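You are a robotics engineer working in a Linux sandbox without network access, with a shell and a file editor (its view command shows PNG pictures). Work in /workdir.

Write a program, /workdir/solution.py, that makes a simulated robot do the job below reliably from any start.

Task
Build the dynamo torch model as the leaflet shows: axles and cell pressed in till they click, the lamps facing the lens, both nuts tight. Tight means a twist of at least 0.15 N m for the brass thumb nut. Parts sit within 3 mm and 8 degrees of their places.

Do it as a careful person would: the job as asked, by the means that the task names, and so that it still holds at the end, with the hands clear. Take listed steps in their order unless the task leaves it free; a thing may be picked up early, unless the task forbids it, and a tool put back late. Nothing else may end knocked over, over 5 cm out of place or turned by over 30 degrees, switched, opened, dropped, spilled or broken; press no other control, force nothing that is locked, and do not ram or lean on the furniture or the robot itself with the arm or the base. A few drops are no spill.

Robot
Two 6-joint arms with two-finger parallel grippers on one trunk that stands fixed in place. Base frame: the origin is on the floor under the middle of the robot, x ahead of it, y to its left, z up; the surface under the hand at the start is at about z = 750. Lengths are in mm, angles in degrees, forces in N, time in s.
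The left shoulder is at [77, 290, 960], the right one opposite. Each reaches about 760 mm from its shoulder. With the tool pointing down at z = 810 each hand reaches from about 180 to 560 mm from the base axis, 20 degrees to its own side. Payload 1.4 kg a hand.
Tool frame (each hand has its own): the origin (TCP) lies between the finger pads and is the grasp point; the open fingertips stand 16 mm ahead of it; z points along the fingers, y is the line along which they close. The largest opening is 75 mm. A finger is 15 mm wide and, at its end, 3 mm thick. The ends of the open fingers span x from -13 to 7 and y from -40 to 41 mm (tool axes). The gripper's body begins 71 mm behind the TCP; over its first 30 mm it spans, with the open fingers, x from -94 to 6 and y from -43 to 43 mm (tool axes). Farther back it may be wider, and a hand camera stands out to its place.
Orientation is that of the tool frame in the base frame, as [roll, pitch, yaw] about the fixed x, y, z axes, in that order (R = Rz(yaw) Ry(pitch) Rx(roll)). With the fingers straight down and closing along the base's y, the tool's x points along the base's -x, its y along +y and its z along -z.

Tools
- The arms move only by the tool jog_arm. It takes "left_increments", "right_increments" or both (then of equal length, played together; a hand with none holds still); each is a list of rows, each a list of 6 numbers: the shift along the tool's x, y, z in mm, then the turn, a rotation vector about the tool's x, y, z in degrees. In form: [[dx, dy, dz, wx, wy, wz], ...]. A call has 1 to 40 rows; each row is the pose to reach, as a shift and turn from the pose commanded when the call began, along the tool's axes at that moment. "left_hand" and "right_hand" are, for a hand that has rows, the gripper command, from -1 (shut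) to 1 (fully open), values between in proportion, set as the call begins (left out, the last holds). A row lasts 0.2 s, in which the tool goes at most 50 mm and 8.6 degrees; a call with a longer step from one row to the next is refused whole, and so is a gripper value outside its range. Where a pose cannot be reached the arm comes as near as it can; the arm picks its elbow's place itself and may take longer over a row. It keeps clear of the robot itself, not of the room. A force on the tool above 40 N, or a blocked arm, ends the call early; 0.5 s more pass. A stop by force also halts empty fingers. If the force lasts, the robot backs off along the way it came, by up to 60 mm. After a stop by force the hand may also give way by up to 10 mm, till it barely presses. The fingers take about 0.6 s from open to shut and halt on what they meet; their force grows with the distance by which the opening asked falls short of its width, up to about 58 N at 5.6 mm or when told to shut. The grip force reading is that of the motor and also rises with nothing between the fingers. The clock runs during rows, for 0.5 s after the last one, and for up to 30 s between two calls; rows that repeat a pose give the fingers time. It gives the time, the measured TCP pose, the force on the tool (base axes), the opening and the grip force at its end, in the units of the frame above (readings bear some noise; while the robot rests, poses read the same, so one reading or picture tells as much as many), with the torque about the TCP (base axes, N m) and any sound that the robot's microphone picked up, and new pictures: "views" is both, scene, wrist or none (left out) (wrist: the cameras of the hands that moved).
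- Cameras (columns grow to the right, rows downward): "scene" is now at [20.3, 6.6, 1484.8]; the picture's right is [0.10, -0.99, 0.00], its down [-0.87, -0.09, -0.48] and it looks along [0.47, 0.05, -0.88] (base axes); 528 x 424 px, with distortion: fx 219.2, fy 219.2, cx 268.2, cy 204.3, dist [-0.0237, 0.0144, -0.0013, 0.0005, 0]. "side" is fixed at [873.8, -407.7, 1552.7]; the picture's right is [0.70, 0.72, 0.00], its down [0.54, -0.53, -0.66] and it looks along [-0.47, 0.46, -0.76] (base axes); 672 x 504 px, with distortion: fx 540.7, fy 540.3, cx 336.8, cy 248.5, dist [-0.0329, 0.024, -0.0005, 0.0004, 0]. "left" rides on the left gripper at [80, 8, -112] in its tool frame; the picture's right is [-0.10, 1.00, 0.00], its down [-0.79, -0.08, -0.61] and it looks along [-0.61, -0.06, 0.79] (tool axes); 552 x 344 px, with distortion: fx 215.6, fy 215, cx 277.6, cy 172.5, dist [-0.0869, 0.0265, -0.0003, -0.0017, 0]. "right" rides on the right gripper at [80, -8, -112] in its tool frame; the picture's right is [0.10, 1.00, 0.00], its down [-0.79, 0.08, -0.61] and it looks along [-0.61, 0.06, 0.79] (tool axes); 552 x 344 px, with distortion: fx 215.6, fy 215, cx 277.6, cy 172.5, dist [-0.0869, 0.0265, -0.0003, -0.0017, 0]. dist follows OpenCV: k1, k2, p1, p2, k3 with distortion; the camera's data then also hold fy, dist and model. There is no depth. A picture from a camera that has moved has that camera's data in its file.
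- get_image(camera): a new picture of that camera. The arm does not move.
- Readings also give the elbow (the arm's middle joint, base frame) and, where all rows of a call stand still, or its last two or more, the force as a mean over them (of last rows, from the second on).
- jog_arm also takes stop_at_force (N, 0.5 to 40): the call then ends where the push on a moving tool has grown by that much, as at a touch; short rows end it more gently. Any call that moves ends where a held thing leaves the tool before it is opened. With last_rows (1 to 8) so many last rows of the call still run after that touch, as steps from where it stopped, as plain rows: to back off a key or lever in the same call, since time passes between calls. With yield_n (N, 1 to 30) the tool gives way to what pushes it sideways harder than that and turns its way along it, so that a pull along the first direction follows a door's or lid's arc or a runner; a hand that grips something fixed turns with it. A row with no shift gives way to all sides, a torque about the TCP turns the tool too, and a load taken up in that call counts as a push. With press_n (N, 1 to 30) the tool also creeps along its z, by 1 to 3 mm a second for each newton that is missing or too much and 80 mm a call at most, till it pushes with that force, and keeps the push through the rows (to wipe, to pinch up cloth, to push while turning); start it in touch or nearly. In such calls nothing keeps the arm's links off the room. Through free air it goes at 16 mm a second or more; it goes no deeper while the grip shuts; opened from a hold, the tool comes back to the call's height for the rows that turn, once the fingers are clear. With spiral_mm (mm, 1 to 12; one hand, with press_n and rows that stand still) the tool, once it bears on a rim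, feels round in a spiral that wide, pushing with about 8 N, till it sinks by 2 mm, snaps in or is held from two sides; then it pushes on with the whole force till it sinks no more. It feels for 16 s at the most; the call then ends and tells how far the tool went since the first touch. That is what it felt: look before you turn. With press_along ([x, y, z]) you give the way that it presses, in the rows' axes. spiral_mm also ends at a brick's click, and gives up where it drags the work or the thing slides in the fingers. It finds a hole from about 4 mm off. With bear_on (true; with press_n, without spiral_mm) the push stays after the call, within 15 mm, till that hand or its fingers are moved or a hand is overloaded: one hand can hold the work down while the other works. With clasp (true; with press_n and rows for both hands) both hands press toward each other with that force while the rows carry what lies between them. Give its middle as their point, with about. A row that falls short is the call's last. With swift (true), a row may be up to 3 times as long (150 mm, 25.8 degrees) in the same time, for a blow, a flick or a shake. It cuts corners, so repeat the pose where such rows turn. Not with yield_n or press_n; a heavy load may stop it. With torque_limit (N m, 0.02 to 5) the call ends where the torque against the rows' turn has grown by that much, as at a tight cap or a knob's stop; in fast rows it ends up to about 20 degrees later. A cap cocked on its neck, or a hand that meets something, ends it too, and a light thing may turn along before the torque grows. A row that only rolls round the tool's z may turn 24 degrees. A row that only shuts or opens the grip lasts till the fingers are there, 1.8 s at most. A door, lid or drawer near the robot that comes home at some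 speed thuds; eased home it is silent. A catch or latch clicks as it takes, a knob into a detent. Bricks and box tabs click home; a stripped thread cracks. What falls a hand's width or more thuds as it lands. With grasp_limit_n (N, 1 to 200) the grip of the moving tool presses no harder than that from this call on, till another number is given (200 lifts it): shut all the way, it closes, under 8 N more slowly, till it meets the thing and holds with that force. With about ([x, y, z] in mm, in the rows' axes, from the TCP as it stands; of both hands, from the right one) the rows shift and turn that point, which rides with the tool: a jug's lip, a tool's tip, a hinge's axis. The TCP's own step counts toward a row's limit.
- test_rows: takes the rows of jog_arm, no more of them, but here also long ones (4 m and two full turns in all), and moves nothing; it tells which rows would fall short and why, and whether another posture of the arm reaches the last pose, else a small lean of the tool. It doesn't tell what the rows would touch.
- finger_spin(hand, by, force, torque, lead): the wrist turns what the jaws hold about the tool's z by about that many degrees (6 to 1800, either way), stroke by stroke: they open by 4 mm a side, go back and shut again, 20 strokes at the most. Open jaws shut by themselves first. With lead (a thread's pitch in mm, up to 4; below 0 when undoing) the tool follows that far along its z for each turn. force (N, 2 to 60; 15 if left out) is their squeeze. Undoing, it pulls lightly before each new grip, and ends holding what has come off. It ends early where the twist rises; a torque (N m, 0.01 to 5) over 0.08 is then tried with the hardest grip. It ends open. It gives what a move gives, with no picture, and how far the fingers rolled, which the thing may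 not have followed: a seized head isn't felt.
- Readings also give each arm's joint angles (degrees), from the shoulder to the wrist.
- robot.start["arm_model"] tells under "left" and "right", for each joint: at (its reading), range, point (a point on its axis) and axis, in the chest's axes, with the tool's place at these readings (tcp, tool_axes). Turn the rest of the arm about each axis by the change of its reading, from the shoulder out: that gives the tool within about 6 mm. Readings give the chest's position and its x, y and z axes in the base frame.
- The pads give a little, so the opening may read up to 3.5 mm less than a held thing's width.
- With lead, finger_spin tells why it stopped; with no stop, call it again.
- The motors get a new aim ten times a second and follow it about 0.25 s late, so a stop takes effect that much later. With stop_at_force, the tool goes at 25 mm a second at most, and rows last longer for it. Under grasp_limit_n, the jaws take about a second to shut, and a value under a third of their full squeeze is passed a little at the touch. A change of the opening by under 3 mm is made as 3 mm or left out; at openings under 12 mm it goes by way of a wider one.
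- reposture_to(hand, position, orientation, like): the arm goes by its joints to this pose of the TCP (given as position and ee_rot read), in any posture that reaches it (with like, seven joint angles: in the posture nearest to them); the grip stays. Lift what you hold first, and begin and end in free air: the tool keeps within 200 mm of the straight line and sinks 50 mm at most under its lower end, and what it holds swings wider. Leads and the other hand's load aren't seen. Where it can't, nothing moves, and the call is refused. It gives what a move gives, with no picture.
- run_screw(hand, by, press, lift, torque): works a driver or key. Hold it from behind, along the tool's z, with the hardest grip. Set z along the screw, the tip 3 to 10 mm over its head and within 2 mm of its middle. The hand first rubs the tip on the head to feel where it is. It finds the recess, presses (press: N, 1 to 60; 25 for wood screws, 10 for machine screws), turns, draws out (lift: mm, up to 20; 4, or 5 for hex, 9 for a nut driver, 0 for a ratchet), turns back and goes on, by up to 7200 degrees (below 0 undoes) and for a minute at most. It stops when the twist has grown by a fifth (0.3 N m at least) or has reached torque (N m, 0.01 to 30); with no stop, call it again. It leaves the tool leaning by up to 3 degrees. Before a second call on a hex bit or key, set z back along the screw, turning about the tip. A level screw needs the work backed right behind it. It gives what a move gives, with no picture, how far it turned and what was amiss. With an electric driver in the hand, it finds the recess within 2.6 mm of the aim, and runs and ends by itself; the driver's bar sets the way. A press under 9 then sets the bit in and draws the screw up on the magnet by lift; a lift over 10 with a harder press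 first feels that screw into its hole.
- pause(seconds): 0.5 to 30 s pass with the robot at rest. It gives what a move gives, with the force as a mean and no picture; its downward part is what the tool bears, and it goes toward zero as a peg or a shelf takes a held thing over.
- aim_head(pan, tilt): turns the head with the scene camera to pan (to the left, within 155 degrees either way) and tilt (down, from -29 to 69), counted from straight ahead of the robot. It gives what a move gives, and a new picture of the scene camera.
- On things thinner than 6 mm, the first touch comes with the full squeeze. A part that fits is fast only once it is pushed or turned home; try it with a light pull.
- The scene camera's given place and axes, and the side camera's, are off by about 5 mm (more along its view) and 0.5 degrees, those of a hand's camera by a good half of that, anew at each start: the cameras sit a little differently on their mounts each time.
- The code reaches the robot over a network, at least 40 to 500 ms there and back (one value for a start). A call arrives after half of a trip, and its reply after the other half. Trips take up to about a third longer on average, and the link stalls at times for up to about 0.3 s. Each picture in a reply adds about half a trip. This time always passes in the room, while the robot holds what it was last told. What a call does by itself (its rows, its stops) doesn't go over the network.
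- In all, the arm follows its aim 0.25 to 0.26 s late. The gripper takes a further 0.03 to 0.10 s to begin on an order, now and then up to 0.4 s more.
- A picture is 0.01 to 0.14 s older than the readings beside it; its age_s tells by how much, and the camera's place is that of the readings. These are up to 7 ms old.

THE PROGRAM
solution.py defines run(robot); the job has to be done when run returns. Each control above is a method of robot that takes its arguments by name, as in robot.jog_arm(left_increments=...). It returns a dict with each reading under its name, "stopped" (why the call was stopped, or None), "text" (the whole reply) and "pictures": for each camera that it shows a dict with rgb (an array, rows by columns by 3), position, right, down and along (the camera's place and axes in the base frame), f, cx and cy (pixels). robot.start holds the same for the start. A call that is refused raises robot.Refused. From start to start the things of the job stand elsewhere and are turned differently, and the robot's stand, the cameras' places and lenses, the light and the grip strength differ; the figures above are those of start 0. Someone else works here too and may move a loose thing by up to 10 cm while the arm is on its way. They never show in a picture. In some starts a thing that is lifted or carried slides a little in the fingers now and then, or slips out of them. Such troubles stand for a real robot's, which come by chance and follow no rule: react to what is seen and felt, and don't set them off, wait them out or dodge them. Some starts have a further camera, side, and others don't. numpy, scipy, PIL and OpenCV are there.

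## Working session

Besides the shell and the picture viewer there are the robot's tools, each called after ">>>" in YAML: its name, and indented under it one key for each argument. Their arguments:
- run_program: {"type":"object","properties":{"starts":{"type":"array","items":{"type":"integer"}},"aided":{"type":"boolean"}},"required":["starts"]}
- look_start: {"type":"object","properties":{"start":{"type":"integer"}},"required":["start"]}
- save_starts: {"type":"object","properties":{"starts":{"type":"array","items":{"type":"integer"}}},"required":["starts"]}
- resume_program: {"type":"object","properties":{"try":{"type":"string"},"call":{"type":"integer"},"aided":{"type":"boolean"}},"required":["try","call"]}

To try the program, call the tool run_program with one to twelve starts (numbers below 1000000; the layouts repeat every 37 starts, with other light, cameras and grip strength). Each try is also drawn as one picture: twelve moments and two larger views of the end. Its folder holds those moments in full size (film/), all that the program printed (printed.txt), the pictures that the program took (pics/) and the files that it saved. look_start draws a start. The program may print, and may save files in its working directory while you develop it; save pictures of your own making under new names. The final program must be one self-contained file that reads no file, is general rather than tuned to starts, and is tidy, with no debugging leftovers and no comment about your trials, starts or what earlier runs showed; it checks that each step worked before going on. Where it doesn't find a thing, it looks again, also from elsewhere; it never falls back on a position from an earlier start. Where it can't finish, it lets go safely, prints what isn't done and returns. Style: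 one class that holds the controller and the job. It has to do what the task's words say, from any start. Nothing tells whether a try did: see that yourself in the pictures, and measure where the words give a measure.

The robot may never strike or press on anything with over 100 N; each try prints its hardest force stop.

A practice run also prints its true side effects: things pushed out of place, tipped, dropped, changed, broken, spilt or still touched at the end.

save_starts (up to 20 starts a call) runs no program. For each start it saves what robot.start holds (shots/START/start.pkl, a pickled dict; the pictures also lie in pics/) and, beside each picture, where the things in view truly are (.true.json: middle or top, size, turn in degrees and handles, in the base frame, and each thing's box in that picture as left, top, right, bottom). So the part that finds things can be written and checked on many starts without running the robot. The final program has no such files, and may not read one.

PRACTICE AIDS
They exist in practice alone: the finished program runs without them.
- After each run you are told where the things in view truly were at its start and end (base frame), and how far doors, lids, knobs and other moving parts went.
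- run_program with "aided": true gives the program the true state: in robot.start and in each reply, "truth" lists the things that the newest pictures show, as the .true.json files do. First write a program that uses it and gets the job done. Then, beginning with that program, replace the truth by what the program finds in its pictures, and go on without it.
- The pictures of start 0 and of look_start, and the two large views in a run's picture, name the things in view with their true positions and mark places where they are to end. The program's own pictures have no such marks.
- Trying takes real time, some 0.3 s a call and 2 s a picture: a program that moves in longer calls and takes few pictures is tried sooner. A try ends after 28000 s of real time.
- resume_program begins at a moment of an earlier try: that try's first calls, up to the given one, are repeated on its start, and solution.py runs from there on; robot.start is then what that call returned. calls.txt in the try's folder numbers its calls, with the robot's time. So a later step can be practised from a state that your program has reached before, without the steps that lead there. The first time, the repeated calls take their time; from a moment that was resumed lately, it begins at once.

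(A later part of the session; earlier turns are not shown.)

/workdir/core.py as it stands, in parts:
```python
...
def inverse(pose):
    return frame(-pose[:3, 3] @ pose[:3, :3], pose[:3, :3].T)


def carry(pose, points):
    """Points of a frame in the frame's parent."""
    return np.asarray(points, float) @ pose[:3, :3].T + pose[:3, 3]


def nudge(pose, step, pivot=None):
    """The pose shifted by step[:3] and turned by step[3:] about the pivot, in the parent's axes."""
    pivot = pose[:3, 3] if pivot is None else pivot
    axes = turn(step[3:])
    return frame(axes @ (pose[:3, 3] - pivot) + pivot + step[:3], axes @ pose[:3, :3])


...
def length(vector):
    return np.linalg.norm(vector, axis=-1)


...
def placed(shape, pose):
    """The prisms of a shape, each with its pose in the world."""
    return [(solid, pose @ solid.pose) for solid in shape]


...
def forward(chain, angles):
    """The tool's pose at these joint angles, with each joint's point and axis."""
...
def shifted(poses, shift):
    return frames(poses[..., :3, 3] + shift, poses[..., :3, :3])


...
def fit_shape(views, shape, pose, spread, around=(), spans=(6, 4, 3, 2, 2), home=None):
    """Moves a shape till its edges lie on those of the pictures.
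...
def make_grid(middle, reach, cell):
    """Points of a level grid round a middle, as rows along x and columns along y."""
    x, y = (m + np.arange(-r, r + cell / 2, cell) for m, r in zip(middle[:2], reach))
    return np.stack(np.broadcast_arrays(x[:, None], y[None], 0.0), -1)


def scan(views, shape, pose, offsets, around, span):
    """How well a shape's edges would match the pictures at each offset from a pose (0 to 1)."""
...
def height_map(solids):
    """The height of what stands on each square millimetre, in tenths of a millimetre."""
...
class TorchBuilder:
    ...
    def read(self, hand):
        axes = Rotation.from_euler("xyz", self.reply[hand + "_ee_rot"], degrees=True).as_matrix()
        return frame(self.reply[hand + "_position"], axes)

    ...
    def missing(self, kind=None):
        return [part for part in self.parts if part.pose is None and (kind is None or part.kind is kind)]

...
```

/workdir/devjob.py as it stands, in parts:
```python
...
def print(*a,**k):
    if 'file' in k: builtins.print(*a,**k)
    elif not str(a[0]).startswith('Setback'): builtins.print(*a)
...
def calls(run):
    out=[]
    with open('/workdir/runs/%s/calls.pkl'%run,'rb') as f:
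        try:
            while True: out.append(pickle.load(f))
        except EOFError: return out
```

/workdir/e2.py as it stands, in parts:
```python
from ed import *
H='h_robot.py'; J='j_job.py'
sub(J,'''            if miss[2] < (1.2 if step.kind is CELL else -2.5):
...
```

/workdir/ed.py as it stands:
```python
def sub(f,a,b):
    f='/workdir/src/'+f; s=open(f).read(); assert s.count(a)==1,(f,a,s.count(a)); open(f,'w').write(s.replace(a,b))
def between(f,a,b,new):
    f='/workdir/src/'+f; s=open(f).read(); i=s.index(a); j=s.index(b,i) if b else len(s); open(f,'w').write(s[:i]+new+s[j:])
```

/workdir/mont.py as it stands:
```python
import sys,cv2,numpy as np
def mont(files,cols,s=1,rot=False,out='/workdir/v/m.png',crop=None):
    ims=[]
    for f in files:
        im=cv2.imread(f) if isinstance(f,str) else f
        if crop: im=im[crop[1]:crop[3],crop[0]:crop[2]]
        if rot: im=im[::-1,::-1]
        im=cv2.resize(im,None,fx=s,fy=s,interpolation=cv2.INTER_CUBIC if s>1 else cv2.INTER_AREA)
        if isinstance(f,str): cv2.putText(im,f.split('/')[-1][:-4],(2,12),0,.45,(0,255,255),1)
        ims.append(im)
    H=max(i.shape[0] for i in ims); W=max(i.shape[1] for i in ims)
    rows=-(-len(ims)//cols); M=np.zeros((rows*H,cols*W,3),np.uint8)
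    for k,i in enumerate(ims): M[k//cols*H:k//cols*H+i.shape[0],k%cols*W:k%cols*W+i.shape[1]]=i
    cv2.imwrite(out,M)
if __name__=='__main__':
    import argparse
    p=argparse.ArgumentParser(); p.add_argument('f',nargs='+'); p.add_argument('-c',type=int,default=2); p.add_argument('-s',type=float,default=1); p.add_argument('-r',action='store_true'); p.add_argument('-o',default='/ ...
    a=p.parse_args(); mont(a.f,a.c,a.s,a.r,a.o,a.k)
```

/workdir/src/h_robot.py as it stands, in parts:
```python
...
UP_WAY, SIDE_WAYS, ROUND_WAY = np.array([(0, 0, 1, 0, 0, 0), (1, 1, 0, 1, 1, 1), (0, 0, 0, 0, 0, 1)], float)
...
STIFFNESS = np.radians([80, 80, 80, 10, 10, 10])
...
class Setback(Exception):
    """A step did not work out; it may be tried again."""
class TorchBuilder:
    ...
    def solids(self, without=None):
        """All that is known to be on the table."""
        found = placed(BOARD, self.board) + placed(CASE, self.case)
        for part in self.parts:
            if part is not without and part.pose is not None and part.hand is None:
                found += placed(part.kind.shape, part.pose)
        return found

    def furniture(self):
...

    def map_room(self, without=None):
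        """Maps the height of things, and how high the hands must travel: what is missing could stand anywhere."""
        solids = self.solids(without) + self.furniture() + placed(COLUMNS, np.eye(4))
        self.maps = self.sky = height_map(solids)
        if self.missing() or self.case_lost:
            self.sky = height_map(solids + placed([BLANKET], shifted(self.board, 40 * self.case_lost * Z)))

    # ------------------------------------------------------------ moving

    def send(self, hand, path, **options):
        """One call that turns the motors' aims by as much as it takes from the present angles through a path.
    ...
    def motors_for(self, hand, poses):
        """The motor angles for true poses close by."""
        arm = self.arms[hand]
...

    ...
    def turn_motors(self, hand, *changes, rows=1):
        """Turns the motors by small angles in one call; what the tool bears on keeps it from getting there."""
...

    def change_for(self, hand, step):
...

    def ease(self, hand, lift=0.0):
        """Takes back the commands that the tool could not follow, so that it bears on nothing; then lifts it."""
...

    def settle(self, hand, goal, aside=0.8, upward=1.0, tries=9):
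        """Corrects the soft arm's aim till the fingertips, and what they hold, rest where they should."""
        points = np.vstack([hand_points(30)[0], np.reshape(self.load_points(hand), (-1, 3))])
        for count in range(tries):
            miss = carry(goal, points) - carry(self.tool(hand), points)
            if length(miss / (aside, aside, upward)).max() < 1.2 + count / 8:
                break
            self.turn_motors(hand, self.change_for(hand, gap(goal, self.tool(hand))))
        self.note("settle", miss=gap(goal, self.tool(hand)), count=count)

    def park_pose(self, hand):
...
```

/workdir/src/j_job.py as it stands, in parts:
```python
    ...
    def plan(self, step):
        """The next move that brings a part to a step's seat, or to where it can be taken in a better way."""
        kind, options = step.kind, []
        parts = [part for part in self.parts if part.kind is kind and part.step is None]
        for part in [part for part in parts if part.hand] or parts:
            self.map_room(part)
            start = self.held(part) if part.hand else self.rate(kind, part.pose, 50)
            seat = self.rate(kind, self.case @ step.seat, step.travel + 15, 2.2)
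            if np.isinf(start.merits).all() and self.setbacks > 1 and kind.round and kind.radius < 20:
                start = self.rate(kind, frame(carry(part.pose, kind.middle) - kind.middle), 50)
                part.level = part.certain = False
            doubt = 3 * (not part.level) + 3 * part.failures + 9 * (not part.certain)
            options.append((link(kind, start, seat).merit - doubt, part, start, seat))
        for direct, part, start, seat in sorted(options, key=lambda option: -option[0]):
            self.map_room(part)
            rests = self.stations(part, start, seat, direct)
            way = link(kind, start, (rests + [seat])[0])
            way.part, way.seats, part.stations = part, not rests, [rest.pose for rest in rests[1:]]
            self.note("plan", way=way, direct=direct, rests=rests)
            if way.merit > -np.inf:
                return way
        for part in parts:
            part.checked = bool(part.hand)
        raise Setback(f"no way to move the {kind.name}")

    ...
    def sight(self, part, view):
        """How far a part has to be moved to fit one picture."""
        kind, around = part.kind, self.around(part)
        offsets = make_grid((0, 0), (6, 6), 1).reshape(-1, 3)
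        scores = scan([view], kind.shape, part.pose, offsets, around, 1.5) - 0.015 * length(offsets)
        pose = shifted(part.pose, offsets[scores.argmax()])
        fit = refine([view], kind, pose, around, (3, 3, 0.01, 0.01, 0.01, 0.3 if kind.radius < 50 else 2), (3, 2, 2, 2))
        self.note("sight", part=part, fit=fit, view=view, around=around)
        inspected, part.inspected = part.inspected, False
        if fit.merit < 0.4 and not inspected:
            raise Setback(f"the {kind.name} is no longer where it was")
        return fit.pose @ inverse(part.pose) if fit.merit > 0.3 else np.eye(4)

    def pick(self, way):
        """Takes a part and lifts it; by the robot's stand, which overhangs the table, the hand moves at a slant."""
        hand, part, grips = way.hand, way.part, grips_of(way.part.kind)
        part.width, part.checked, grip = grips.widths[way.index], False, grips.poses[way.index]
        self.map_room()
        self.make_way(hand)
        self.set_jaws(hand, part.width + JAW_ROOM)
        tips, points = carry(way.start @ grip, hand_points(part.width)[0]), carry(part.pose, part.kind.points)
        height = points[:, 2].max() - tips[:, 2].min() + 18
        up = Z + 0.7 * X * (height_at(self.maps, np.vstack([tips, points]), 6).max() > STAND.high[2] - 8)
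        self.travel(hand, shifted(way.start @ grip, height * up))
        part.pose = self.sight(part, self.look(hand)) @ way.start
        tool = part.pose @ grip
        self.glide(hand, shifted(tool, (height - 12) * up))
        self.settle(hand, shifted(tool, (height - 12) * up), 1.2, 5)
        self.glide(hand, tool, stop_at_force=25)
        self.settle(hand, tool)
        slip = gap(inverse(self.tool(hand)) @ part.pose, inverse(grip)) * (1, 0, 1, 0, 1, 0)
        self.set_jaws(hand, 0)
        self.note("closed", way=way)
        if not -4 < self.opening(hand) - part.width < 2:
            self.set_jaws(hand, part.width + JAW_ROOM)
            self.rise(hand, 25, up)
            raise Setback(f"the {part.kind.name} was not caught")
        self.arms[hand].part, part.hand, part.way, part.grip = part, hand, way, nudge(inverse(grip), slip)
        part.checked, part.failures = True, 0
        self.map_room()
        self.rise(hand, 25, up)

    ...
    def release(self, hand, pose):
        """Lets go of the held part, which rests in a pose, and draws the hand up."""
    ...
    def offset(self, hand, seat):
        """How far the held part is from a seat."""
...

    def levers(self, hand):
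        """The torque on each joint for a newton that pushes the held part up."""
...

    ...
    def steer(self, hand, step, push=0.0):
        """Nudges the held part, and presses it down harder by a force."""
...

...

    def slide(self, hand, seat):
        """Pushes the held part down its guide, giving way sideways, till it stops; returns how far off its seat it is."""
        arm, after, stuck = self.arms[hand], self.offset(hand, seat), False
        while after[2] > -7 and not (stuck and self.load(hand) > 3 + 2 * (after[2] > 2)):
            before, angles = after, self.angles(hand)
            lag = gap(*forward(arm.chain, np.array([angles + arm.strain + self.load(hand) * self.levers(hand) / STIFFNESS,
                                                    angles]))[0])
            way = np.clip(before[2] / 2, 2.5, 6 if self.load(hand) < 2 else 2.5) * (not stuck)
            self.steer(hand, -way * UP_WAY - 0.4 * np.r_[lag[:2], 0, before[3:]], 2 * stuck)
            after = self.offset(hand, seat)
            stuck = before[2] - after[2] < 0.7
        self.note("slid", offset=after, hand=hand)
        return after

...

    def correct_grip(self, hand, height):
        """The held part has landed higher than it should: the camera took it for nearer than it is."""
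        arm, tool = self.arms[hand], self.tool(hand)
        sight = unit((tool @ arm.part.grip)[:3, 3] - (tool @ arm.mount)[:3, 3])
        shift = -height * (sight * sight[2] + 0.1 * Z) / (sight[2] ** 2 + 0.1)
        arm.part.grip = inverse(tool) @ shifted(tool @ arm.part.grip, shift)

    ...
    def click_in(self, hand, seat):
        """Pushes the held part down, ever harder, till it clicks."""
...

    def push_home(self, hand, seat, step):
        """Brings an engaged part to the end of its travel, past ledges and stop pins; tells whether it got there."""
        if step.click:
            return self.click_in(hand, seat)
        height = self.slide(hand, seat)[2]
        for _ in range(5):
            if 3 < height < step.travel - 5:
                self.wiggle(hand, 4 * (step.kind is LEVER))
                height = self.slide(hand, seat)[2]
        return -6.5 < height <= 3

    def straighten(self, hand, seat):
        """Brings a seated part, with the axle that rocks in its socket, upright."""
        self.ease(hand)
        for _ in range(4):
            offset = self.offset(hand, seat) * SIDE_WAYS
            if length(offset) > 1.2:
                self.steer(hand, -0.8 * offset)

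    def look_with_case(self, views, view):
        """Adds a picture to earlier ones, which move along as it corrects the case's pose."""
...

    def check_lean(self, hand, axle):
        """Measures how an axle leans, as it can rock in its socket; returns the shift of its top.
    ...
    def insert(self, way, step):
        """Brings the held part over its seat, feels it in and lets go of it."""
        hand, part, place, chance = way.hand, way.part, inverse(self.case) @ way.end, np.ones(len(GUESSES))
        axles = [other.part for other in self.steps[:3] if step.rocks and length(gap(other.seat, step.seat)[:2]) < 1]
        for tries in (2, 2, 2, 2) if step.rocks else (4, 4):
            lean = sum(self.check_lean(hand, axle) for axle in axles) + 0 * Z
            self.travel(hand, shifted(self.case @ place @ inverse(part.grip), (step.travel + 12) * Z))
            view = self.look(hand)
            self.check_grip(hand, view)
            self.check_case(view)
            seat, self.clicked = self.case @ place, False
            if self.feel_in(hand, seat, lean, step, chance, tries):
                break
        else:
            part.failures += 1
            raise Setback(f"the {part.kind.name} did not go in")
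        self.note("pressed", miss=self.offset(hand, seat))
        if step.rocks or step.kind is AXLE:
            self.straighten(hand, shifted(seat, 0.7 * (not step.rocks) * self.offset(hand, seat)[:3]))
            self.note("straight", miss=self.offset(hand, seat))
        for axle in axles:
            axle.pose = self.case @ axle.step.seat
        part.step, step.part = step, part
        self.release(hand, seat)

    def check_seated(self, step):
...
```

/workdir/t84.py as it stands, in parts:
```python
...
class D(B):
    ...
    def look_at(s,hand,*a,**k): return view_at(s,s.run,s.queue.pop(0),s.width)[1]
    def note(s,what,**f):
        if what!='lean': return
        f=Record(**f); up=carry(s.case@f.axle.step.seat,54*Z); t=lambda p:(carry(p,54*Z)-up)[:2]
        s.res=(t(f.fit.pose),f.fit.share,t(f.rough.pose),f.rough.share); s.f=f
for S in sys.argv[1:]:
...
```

```bash
cd /workdir; python - <<'E'
exec(open('ed.py').read())
between('j_job.py','    def check_lean(self, hand, axle):','    def insert(self, way, step):','''    def check_lean(self, hand, axle):
        """Measures how an axle leans, as it can rock in its socket; returns the shift of its top."""
        views = []
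        for _ in range(2):
            view = self.look_at(hand, carry(axle.pose, 54 * Z), 185, views, around=self.around(axle))
            if view is not None:
                self.look_with_case(views, view)
        upright, around = self.case @ axle.step.seat, self.around(axle)
        offsets = make_grid((0, 0), (10, 10), 1).reshape(-1, 3)
        scores = scan(views, AXLE_END, upright, offsets, around, 1.3)
        moves = length(offsets - carry(axle.pose, 54 * Z) + carry(upright, 54 * Z))
        guesses = [nudge(upright, np.r_[0, 0, 0, np.degrees(np.cross(Z, offsets[np.argmax(scores - doubt * moves)]) / 54)])
                   for doubt in (0.005, 0.04)]
        fit = max((fit_shape(views, AXLE.shape, guess, (0.3, 0.3, 0.01, 2, 2, 0.01), around, (2, 2, 2))
                   for guess in guesses + [axle.pose]),
                  key=lambda f: f.share - 0.02 * length(carry(f.pose, 54 * Z) - carry(axle.pose, 54 * Z)))
        self.note("lean", fit=fit, views=views, around=around, axle=axle)
        axle.pose = fit.pose
        return (carry(axle.pose, 54 * Z) - carry(upright, 54 * Z)) * (1, 1, 0)

''')
E
sed -i 's/,t(f.rough.pose),f.rough.share)/)/; s/,.rough.,b.res\[2\].round(1),.%.2f.%b.res\[3\]//' t84.py; rm -f v/l_*; (python t84.py 0 4 5 7 > /tmp/a.txt 2>&1 & python t84.py 10 13 17 > /tmp/b.txt 2>&1; wait); cat /tmp/a.txt /tmp/b.txt | grep "<<<<\|Error" | cut -c1-150; python mont.py v/l_*.png -c 8 -s 0.9
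```

```text
4 124 coil old [ 0.11 -0.94] 0.71 new [-0.8 -0.4] 0.67 [1] <<<<
5 432 white pinion old [-3.91  4.46] 0.53 new [1.4 0.1] 0.65 [0] <<<<
5 456 white pinion old [0.35 0.79] 0.58 new [1.4 0.8] 0.68 [0] <<<<
7 153 black pinion old [-0.04  0.45] 0.69 new [-0.3 -0.5] 0.72 [1] <<<<
10 242 lever old [1.16 0.46] 0.68 new [0.1 0.2] 0.71 [1] <<<<
10 355 white pinion old [-4.9  6.1] 0.59 new [-0.4 -0.1] 0.72 [] <<<<
13 174 black pinion old [1.25 0.23] 0.68 new [ 0.1 -0.3] 0.61 [1] <<<<
17 428 white pinion old [-2.67  5.31] 0.62 new [ 0.5 -0.6] 0.66 [] <<<<
17 453 white pinion old [-5.44 -1.92] 0.37 new [1.  0.4] 0.51 [] <<<<
17 476 white pinion old [-5.62 -2.26] 0.41 new [ 1.2 -0. ] 0.45 [] <<<<
17 499 white pinion old [-5.82 -2.19] 0.39 new [ 0.8 -0.1] 0.46 [] <<<<
```

View /workdir/v/m.png

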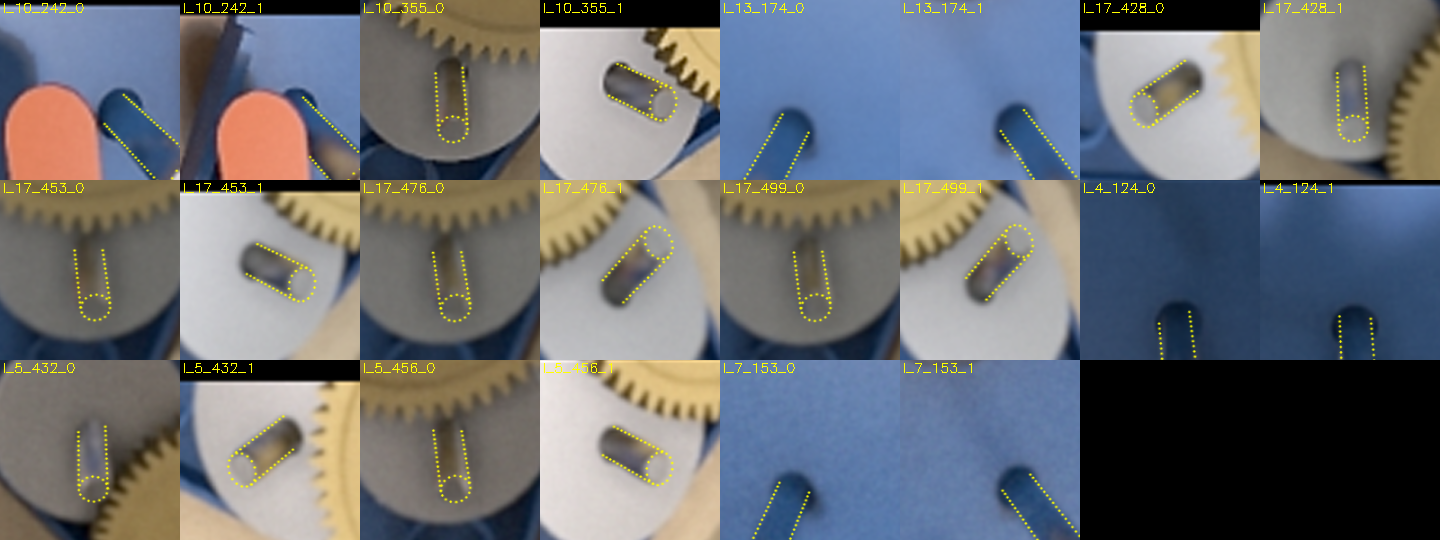

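```bash
cd /workdir; python - <<'E'
exec(open('ed.py').read())
# canonical pose of seated parts
sub('j_job.py','''        part.step, step.part = step, part
        self.release(hand, seat)
''','''        part.step, step.part = step, part
        self.release(hand, self.case @ step.seat)
''')
# slide and push_home
between('j_job.py','    def slide(self, hand, seat):','    def correct_grip(','''    def slide(self, hand, seat, rocks):
        """Pushes the held part down its guide till it stops; returns how far off its seat it is.

        The hand gives way to a firm guide, and keeps one that rocks upright.
        """
        arm, after, stuck = self.arms[hand], self.offset(hand, seat), False
        while after[2] > -7 and not (stuck and self.load(hand) > 3 + 2 * (after[2] > 2)):
            before, angles, load = after, self.angles(hand), self.load(hand)
            unloaded = angles + arm.lead - arm.idle + load * self.levers(hand) / STIFFNESS
            lag = gap(*forward(arm.chain, np.array([unloaded, angles]))[0])
            aside = 0.7 * (load < 2) * before[:2] if rocks else 0.4 * lag[:2]
            way = np.clip(before[2] / 2, 2.5, (4 if rocks else 6) if load < 2 else 2.5) * (not stuck)
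            self.steer(hand, -way * UP_WAY - np.r_[aside, 0, 0.4 * before[3:]], 2 * stuck)
            after = self.offset(hand, seat)
            stuck = before[2] - after[2] < 0.7
        self.note("slid", offset=after, hand=hand)
        return after

    def wiggle(self, hand, twist):
        """Lifts the held part off an edge and lets it down again slowly, swinging it from side to side."""
        self.ease(hand, 6)
        tool, grip = self.tool(hand), self.arms[hand].part.grip
        swings = [swing * np.r_[way, 0, 0, 0, twist] for way in arc(4.5, 0, 400, 9) for swing in (1, 1, -1, -1)]
        steps = np.array(swings + [np.zeros(6)]) - np.outer(np.linspace(0, 8, 37), UP_WAY)
        self.send(hand, self.motors_for(hand, [nudge(tool @ grip, step) @ inverse(grip) for step in steps]))

''')
between('j_job.py','    def push_home(self, hand, seat, step):','    def straighten(','''    def push_home(self, hand, seat, step):
        """Brings an engaged part to the end of its travel, past ledges and stop pins; tells whether it may be let go.

        A wheel that binds far down on its axle slides on by its own weight once the fingers open.
        """
        if step.click:
            return self.click_in(hand, seat)
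        height, spins = self.slide(hand, seat, step.rocks)[2], step.rocks and step.kind.round
        for count in range(2 if spins else 5):
            if 3 < height < step.travel - 5:
                if step.rocks:
                    self.straighten(hand, seat)
                if not spins and (count or not step.rocks):
                    self.wiggle(hand, 4 * step.rocks)
                height = self.slide(hand, seat, step.rocks)[2]
        return -6.5 < height <= (step.travel - 9 if spins else 3)

''')
sub('j_job.py','''        """Brings a seated part, with the axle that rocks in its socket, upright."""''','''        """Brings an axle that rocks in its socket upright, by itself or by the held part on it."""''')
# sight
between('j_job.py','        inspected, part.inspected = part.inspected, False','    def pick(self, way):','''        inspected, part.inspected = part.inspected, False
        close = length(gap(fit.pose, part.pose)[:2]) < 3.5
        if (fit.merit < 0.15 and self.setbacks % 3 != 2) if inspected else (fit.merit < 0.4 or not close):
            raise Setback(f"the {kind.name} is no longer where it was")
        return fit.pose @ inverse(part.pose) if close and fit.merit > 0.3 else np.eye(4)

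''')
# settle guard
sub('h_robot.py','''                break
            self.turn_motors(hand, self.change_for(hand, gap(goal, self.tool(hand))))
''','''                break
            if self.reply[hand + "_wrist_force"][2] > 11:
                raise Setback(f"the {hand} hand has landed on something")
            self.turn_motors(hand, self.change_for(hand, gap(goal, self.tool(hand))))
''')
# walls
sub('h_robot.py','''        solids = self.solids(without) + self.furniture() + placed(COLUMNS, np.eye(4))
        self.maps = self.sky = height_map(solids)
        if self.missing() or self.case_lost:
            self.sky = height_map(solids + placed([BLANKET], shifted(self.board, 40 * self.case_lost * Z)))
''','''        solids = self.solids(without) + self.furniture() + placed(COLUMNS, np.eye(4))
        unknown = placed([BLANKET] * bool(self.missing() or self.case_lost), shifted(self.board, 40 * self.case_lost * Z))
        self.maps, self.sky = height_map(solids), height_map(solids + unknown)
        tall = cv2.dilate((self.maps[0] > 10000).astype(np.uint8), np.ones((23, 23), np.uint8))
        self.maps[0][tall > 0] = 15000
''')
# askew parts
sub('j_job.py','''doubt = 3 * (not part.level) +''','''doubt = 3 * (not part.level or np.abs(part.pose[2, :3]).max() < 0.95) +''')
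E
grep -n "holds\b\|hold(" src/*.py | cut -c1-170; grep -n "JAW_ROOM" src/*.py | cut -c1-170
```

```text
src/c_fit.py:81:    The result holds the pose, the share of edges that were found, and that share in the weakest direction.
src/d_models.py:94:def make_kind(name, shape, holds, round=False, twins=(), lookalikes=(), marks=(), lying=(), colour=None, bore=0.0,
src/d_models.py:98:    holds are the places where it can be pinched. twins are the turns that leave it the same, lookalikes those that
src/d_models.py:108:    return Record(name=name, shape=shape, holds=holds, round=round, points=points, middle=middle, marks=marks,
src/d_models.py:131:def hold(width, axis, across, heights, pose=None):
src/d_models.py:139:                     [hold(2 * radius, "y", (0, 0), (0, height))], round=True, twins=[UPSIDE_DOWN],
src/d_models.py:144:def box_holds(length_x, length_y, height):
src/d_models.py:145:    return [hold(length_x, "x", (-length_y / 2, length_y / 2), (0, height)),
src/d_models.py:146:            hold(length_y, "y", (-length_x / 2, length_x / 2), (0, height))]
src/d_models.py:157:LEVER = make_kind("lever", lever_shape(), [hold(14, "y", (14, 66), (0, 10), LEVER_HANDLE),
src/d_models.py:158:                                           hold(14, "y", (86, 118), (0, 10), LEVER_HANDLE)],
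src/d_models.py:161:                 [hold(22, "y", (0, 0), (8.3, 19))], round=True, bore=4.1, clarity=0.5)
src/d_models.py:162:SWITCH = make_kind("switch", [block(-12, 12, -7, 7, 0, 20.3, "red")], box_holds(24, 14, 20), twins=[HALF_TURN],
src/d_models.py:166:                 [hold(22, "y", (0, 0), (0, 23.5))], round=True, lookalikes=[UPSIDE_DOWN],
src/d_models.py:171:                       [hold(50, "y", (-1.5, 1.5), (0, 40))], lying=[ON_FACE, ON_FACE.T], colour="green", clarity=0.6)
src/d_models.py:172:REFLECTOR = make_kind("reflector", [block(-10, 10, -25, 25, 0, 36, "steel")], box_holds(20, 50, 36),
src/d_models.py:176:LENS = make_kind("lens", [block(-2.5, 2.5, -25, 25, 0, 40, "amber")], box_holds(5, 50, 40),
src/d_models.py:179:                  [hold(54, "y", (-60, 60), (0, 5))], twins=[HALF_TURN, UPSIDE_DOWN, HALF_TURN @ UPSIDE_DOWN],
src/d_models.py:181:NUT = make_kind("nut", [disc(12, 6, 15, "brass", 3), disc(5.5, 0, 6, "brass", 3)], [hold(24, "y", (0, 0), (6, 15))],
src/g_parts.py:125:    ring, radius = np.c_[arc(1, 0, 355, 72), np.zeros(72)], kind.holds[0].width / 2
src/g_plan.py:23:        found = [grips_on(kind, hold, side, pitch) for hold in kind.holds for side in (0, 180)[:2 - kind.round]
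src/j_job.py:405:        """Screws a nut down, stroke by stroke, till it holds the twist."""
src/g_plan.py:7:JAW_ROOM = 10.0
src/g_plan.py:49:    clash = (inside_finger(local, 1.5) & (aside > 1.5) & (aside < 22 + JAW_ROOM)) | (local[..., 2] < -55)
src/g_plan.py:80:            hand = hand_points(width + JAW_ROOM, swept=JAW_ROOM)
src/j_job.py:88:        self.set_jaws(hand, part.width + JAW_ROOM)
src/j_job.py:103:            self.set_jaws(hand, part.width + JAW_ROOM)
src/j_job.py:135:        self.set_jaws(hand, part.width + JAW_ROOM - 2)
```

```bash
cd /workdir; for r in 044 046; do for f in runs/${r}_start*/log.txt; do awk -v f=$f '/STEP/{k=$6" "$7} /verify m/{m=substr($3,2)+0; if (m<0.62) print substr(f,6,12),k,$0}' $f; done; done | cut -c1-150; python - <<'E'
exec(open('/workdir/devjob.py').read())
for S in (0,4,5,7,8,10,13,17,22,23,29,36):
    F=[]
    for n,k,a,o in calls('046_start%d'%S):
        for h in HANDS:
            if h+'_increments' in a and 6<len(a[h+'_increments'])!=37 and 'torque_limit' not in a: F.append(o[h+'_wrist_force'])
    F=np.array(F); print(S,F.std(0).round(1),F.max(0))
E
```

```text
044_start0/l 18 nut    #1604 verify m0.23 [ 0.5  0.1 -0.5 -0.1  0.   0. ] []
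044_start13/ 14 sleeve    #1470 verify m0.24 [ 0.7  0.1 -0.9 -0.1  0.4 -0. ] [([406.0, 269.0, 810.0], 0)]
044_start17/ 10 cell    #762 verify m0.57 [-0.   0.   2.8  0.  -0.2  0. ] []
044_start17/ 11 lamp    #795 verify m0.44 [ 0.3 -0.3  0.1 -0.5  0.  -0.3] [([419.0, 7.0, 806.0], 0)]
044_start17/ 15 sleeve    #1155 verify m0.48 [-0.   0.3  1.6  0.3 -0.1 -0. ] [([418.0, 35.0, 810.0], 0)]
044_start23/ 8 white    #874 verify m0.42 [ 0.5  0.  -1.9  0.1  0.2 -0. ] [([488.0, 163.0, 816.0], 0)]
044_start29/ 0 axle    #219 verify m0.00 [0. 0. 0. 0. 0. 0.] [([363.0, 219.0, 805.0], 0)]
044_start36/ 10 cell    #1207 verify m0.45 [-0.5  0.2 -1.5 -0.2 -0.3  0. ] []
044_start5/l 4 black    #490 verify m0.29 [-0.1  0.3 -0.5 -0.1 -0.1  0. ] [([477.0, 207.0, 798.0], 180)]
044_start5/l 8 white    #950 verify m0.61 [ 0.2  0.  -1.7 -0.1  0.1 -0. ] [([492.0, 156.0, 816.0], 0)]
046_start17/ 10 cell    #727 verify m0.51 [-0.1 -0.1 -0.1 -0.  -0.1  0. ] []
046_start22/ 18 nut    #939 verify m0.09 [-0.2  0.1 -0.6  0.  -0.1  0. ] []
046_start22/ 18 nut    #945 verify m0.15 [-0.1  0.6  1.6  0.1 -0.1  0. ] []
046_start22/ 18 nut    #977 verify m0.01 [-0.1 -0.   1.   0.  -0.   0. ] []
046_start22/ 18 nut    #983 verify m0.01 [ 0.3 -0.1 -0.9  0.1  0.1  0. ] []
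046_start22/ 18 nut    #994 verify m0.01 [-0.  -0.  -2.3 -0.  -0.  -0. ] []
046_start22/ 18 nut    #1000 verify m0.01 [-0.1  0.4 -0.1 -0.4 -0.1 -0. ] []
046_start22/ 18 nut    #1020 verify m0.01 [ 0.  -0.  -2.3 -0.   0.  -0. ] []
046_start22/ 18 nut    #1026 verify m0.03 [-0.1  0.   0.4 -0.2 -0.1 -0. ] []
046_start22/ 18 nut    #1047 verify m0.01 [ 0.  -0.  -2.3 -0.  -0.  -0. ] []
046_start22/ 18 nut    #1053 verify m0.01 [ 0.3 -0.2 -1.6  0.2  0.3 -0. ] []
046_start23/ 4 black    #265 verify m0.24 [-0.2  0.1  0.4 -0.1 -0.1  0. ] [([471.0, 215.0, 798.0], 180)]
046_start23/ 10 cell    #586 verify m0.61 [-0.1  0.1  2.   0.   0.  -0. ] []
046_start4/l 4 black    #239 verify m0.39 [-0.2  0.5 -3.6 -0.5 -0.2 -0. ] [([472.0, 115.0, 798.0], 0)]
046_start5/l 10 cell    #684 verify m0.39 [-0.  -0.  -1.3  0.1  0.  -0. ] []
046_start5/l 10 cell    #690 verify m0.51 [ 0.   0.2  1.4 -0.2  0.2  0. ] []
0 [0.8 0.7 0.6] [1.5 1.4 1. ]
4 [0.9 0.7 0.6] [2.2 1.5 1.2]
5 [1.  0.7 0.5] [2.6 1.7 1.5]
7 [0.9 0.7 0.5] [1.3 2.1 0.7]
8 [0.8 0.6 0.6] [2.3 1.5 1.2]
10 [1.  0.7 0.6] [2.3 1.3 1. ]
13 [0.8 0.6 0.5] [1.9 1.5 1.2]
17 [0.8 0.8 0.6] [2.3 1.5 1.8]
22 [0.8 0.6 0.5] [2.4 1.8 1.2]
23 [1.  0.9 0.5] [2.5 3.3 1.6]
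29 [0.6 0.6 0.5] [1.6 1.4 1.3]
36 [0.8 0.6 0.5] [1.8 1.5 1.2]
```

```bash
cd /workdir; for r in 044 046; do for f in runs/${r}_start*/log.txt; do awk -v f=$f '/PLAN/{p=$0} /closed/{c=$1} /slipped/{print substr(f,6,12),c,$0,substr(p,index(p,"from"),46); n=0; while (n<3 && (getline)>0) { if ($0 ~ /PLAN|SETB|GAVE/) {print "        ",substr($0,1,130); n++; if ($0 ~ /PLAN/) break } } }' $f; done; done | cut -c1-170
```

```text
044_start17/ #1380 #1382 SETBACK the nut slipped out of the fingers from [ 245. -181.  760.] to [418.  35. 844.] c
         #1402 PLAN nut right SEAT merit 5.9 w24 pitch 7 -> 8 tcp [ 1.  0. 23.] from [ 254. -174.  760.] to [418.  35. 844.] cpu 0.1
044_start22/ #512 #552 SETBACK the switch slipped out of the fingers from [ 545. -134.  760.] to [433.  -9. 786.] c
         #574 PLAN switch right RELAY2 (direct -inf) merit 5.9 w24 pitch 8 -> 23 tcp [ -0. -17.  16.] from [427.  -8. 793.] to [ 344. -137.
044_start22/ #627 #629 SETBACK the switch slipped out of the fingers from [ 344. -139.  767.] to [ 346. -122.  760.
         #645 PLAN switch left RELAY1 (direct -0.7) merit 3.5 w24 pitch 53 -> 38 tcp [ -0. -11.  20.] from [ 341. -112.  767.] to [363. 348
044_start36/ #1449 #1451 SETBACK the nut slipped out of the fingers from [ 386. -173.  760.] to [405. 249. 845.] c
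         #1472 PLAN nut right RELAY1 (direct -2.2) merit 5.3 w24 pitch 6 -> 15 tcp [ 3.  0. 25.] from [ 390. -157.  761.] to [299. -93. 760
044_start5/l #504 #506 SETBACK the flywheel slipped out of the fingers from [336. 216. 772.] to [494. 155. 809.] cpu 
         #534 PLAN flywheel left RELAY1 (direct 2.1) merit 5.4 w54 pitch 14 -> 23 tcp [ 5.  0. 20.] from [382. 225. 778.] to [340. 230. 760
046_start22/ #73 #75 SETBACK the cell slipped out of the fingers from [324.  47. 761.] to [498.  20. 786.] cpu 
         #183 SETBACK the cell was not found
         #211 PLAN cell right RELAY1 (direct 2.6) merit 6.9 w22 pitch 19 -> 15 tcp [-3.  0. 22.] from [497.  22. 793.] to [345.  38. 760.] 
046_start23/ #313 #314 SETBACK the flywheel slipped out of the fingers from [567. 361. 772.] to [499. 162. 809.] cpu 
         #330 PLAN flywheel left SEAT merit 6.0 w54 pitch 0 -> 0 tcp [ 0.  0. 19.] from [562. 360. 760.] to [499. 162. 797.] cpu 0.1
046_start23/ #537 #538 SETBACK the cell slipped out of the fingers from [ 305. -214.  761.] to [508. 115. 786.] c
         #559 PLAN cell left SEAT merit 4.3 w22 pitch 22 -> 22 tcp [-5.  0. 31.] from [ 303. -210.  761.] to [508. 115. 786.] cpu 0.1
046_start5/l #576 #578 SETBACK the cell slipped out of the fingers from [ 365. -180.  760.] to [502. 107. 786.] c
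         #598 PLAN cell right RELAY2 (direct -inf) merit 5.2 w22 pitch 15 -> 15 tcp [13.  0. 22.] from [517. -63. 770.] to [ 383. -130.  77
```

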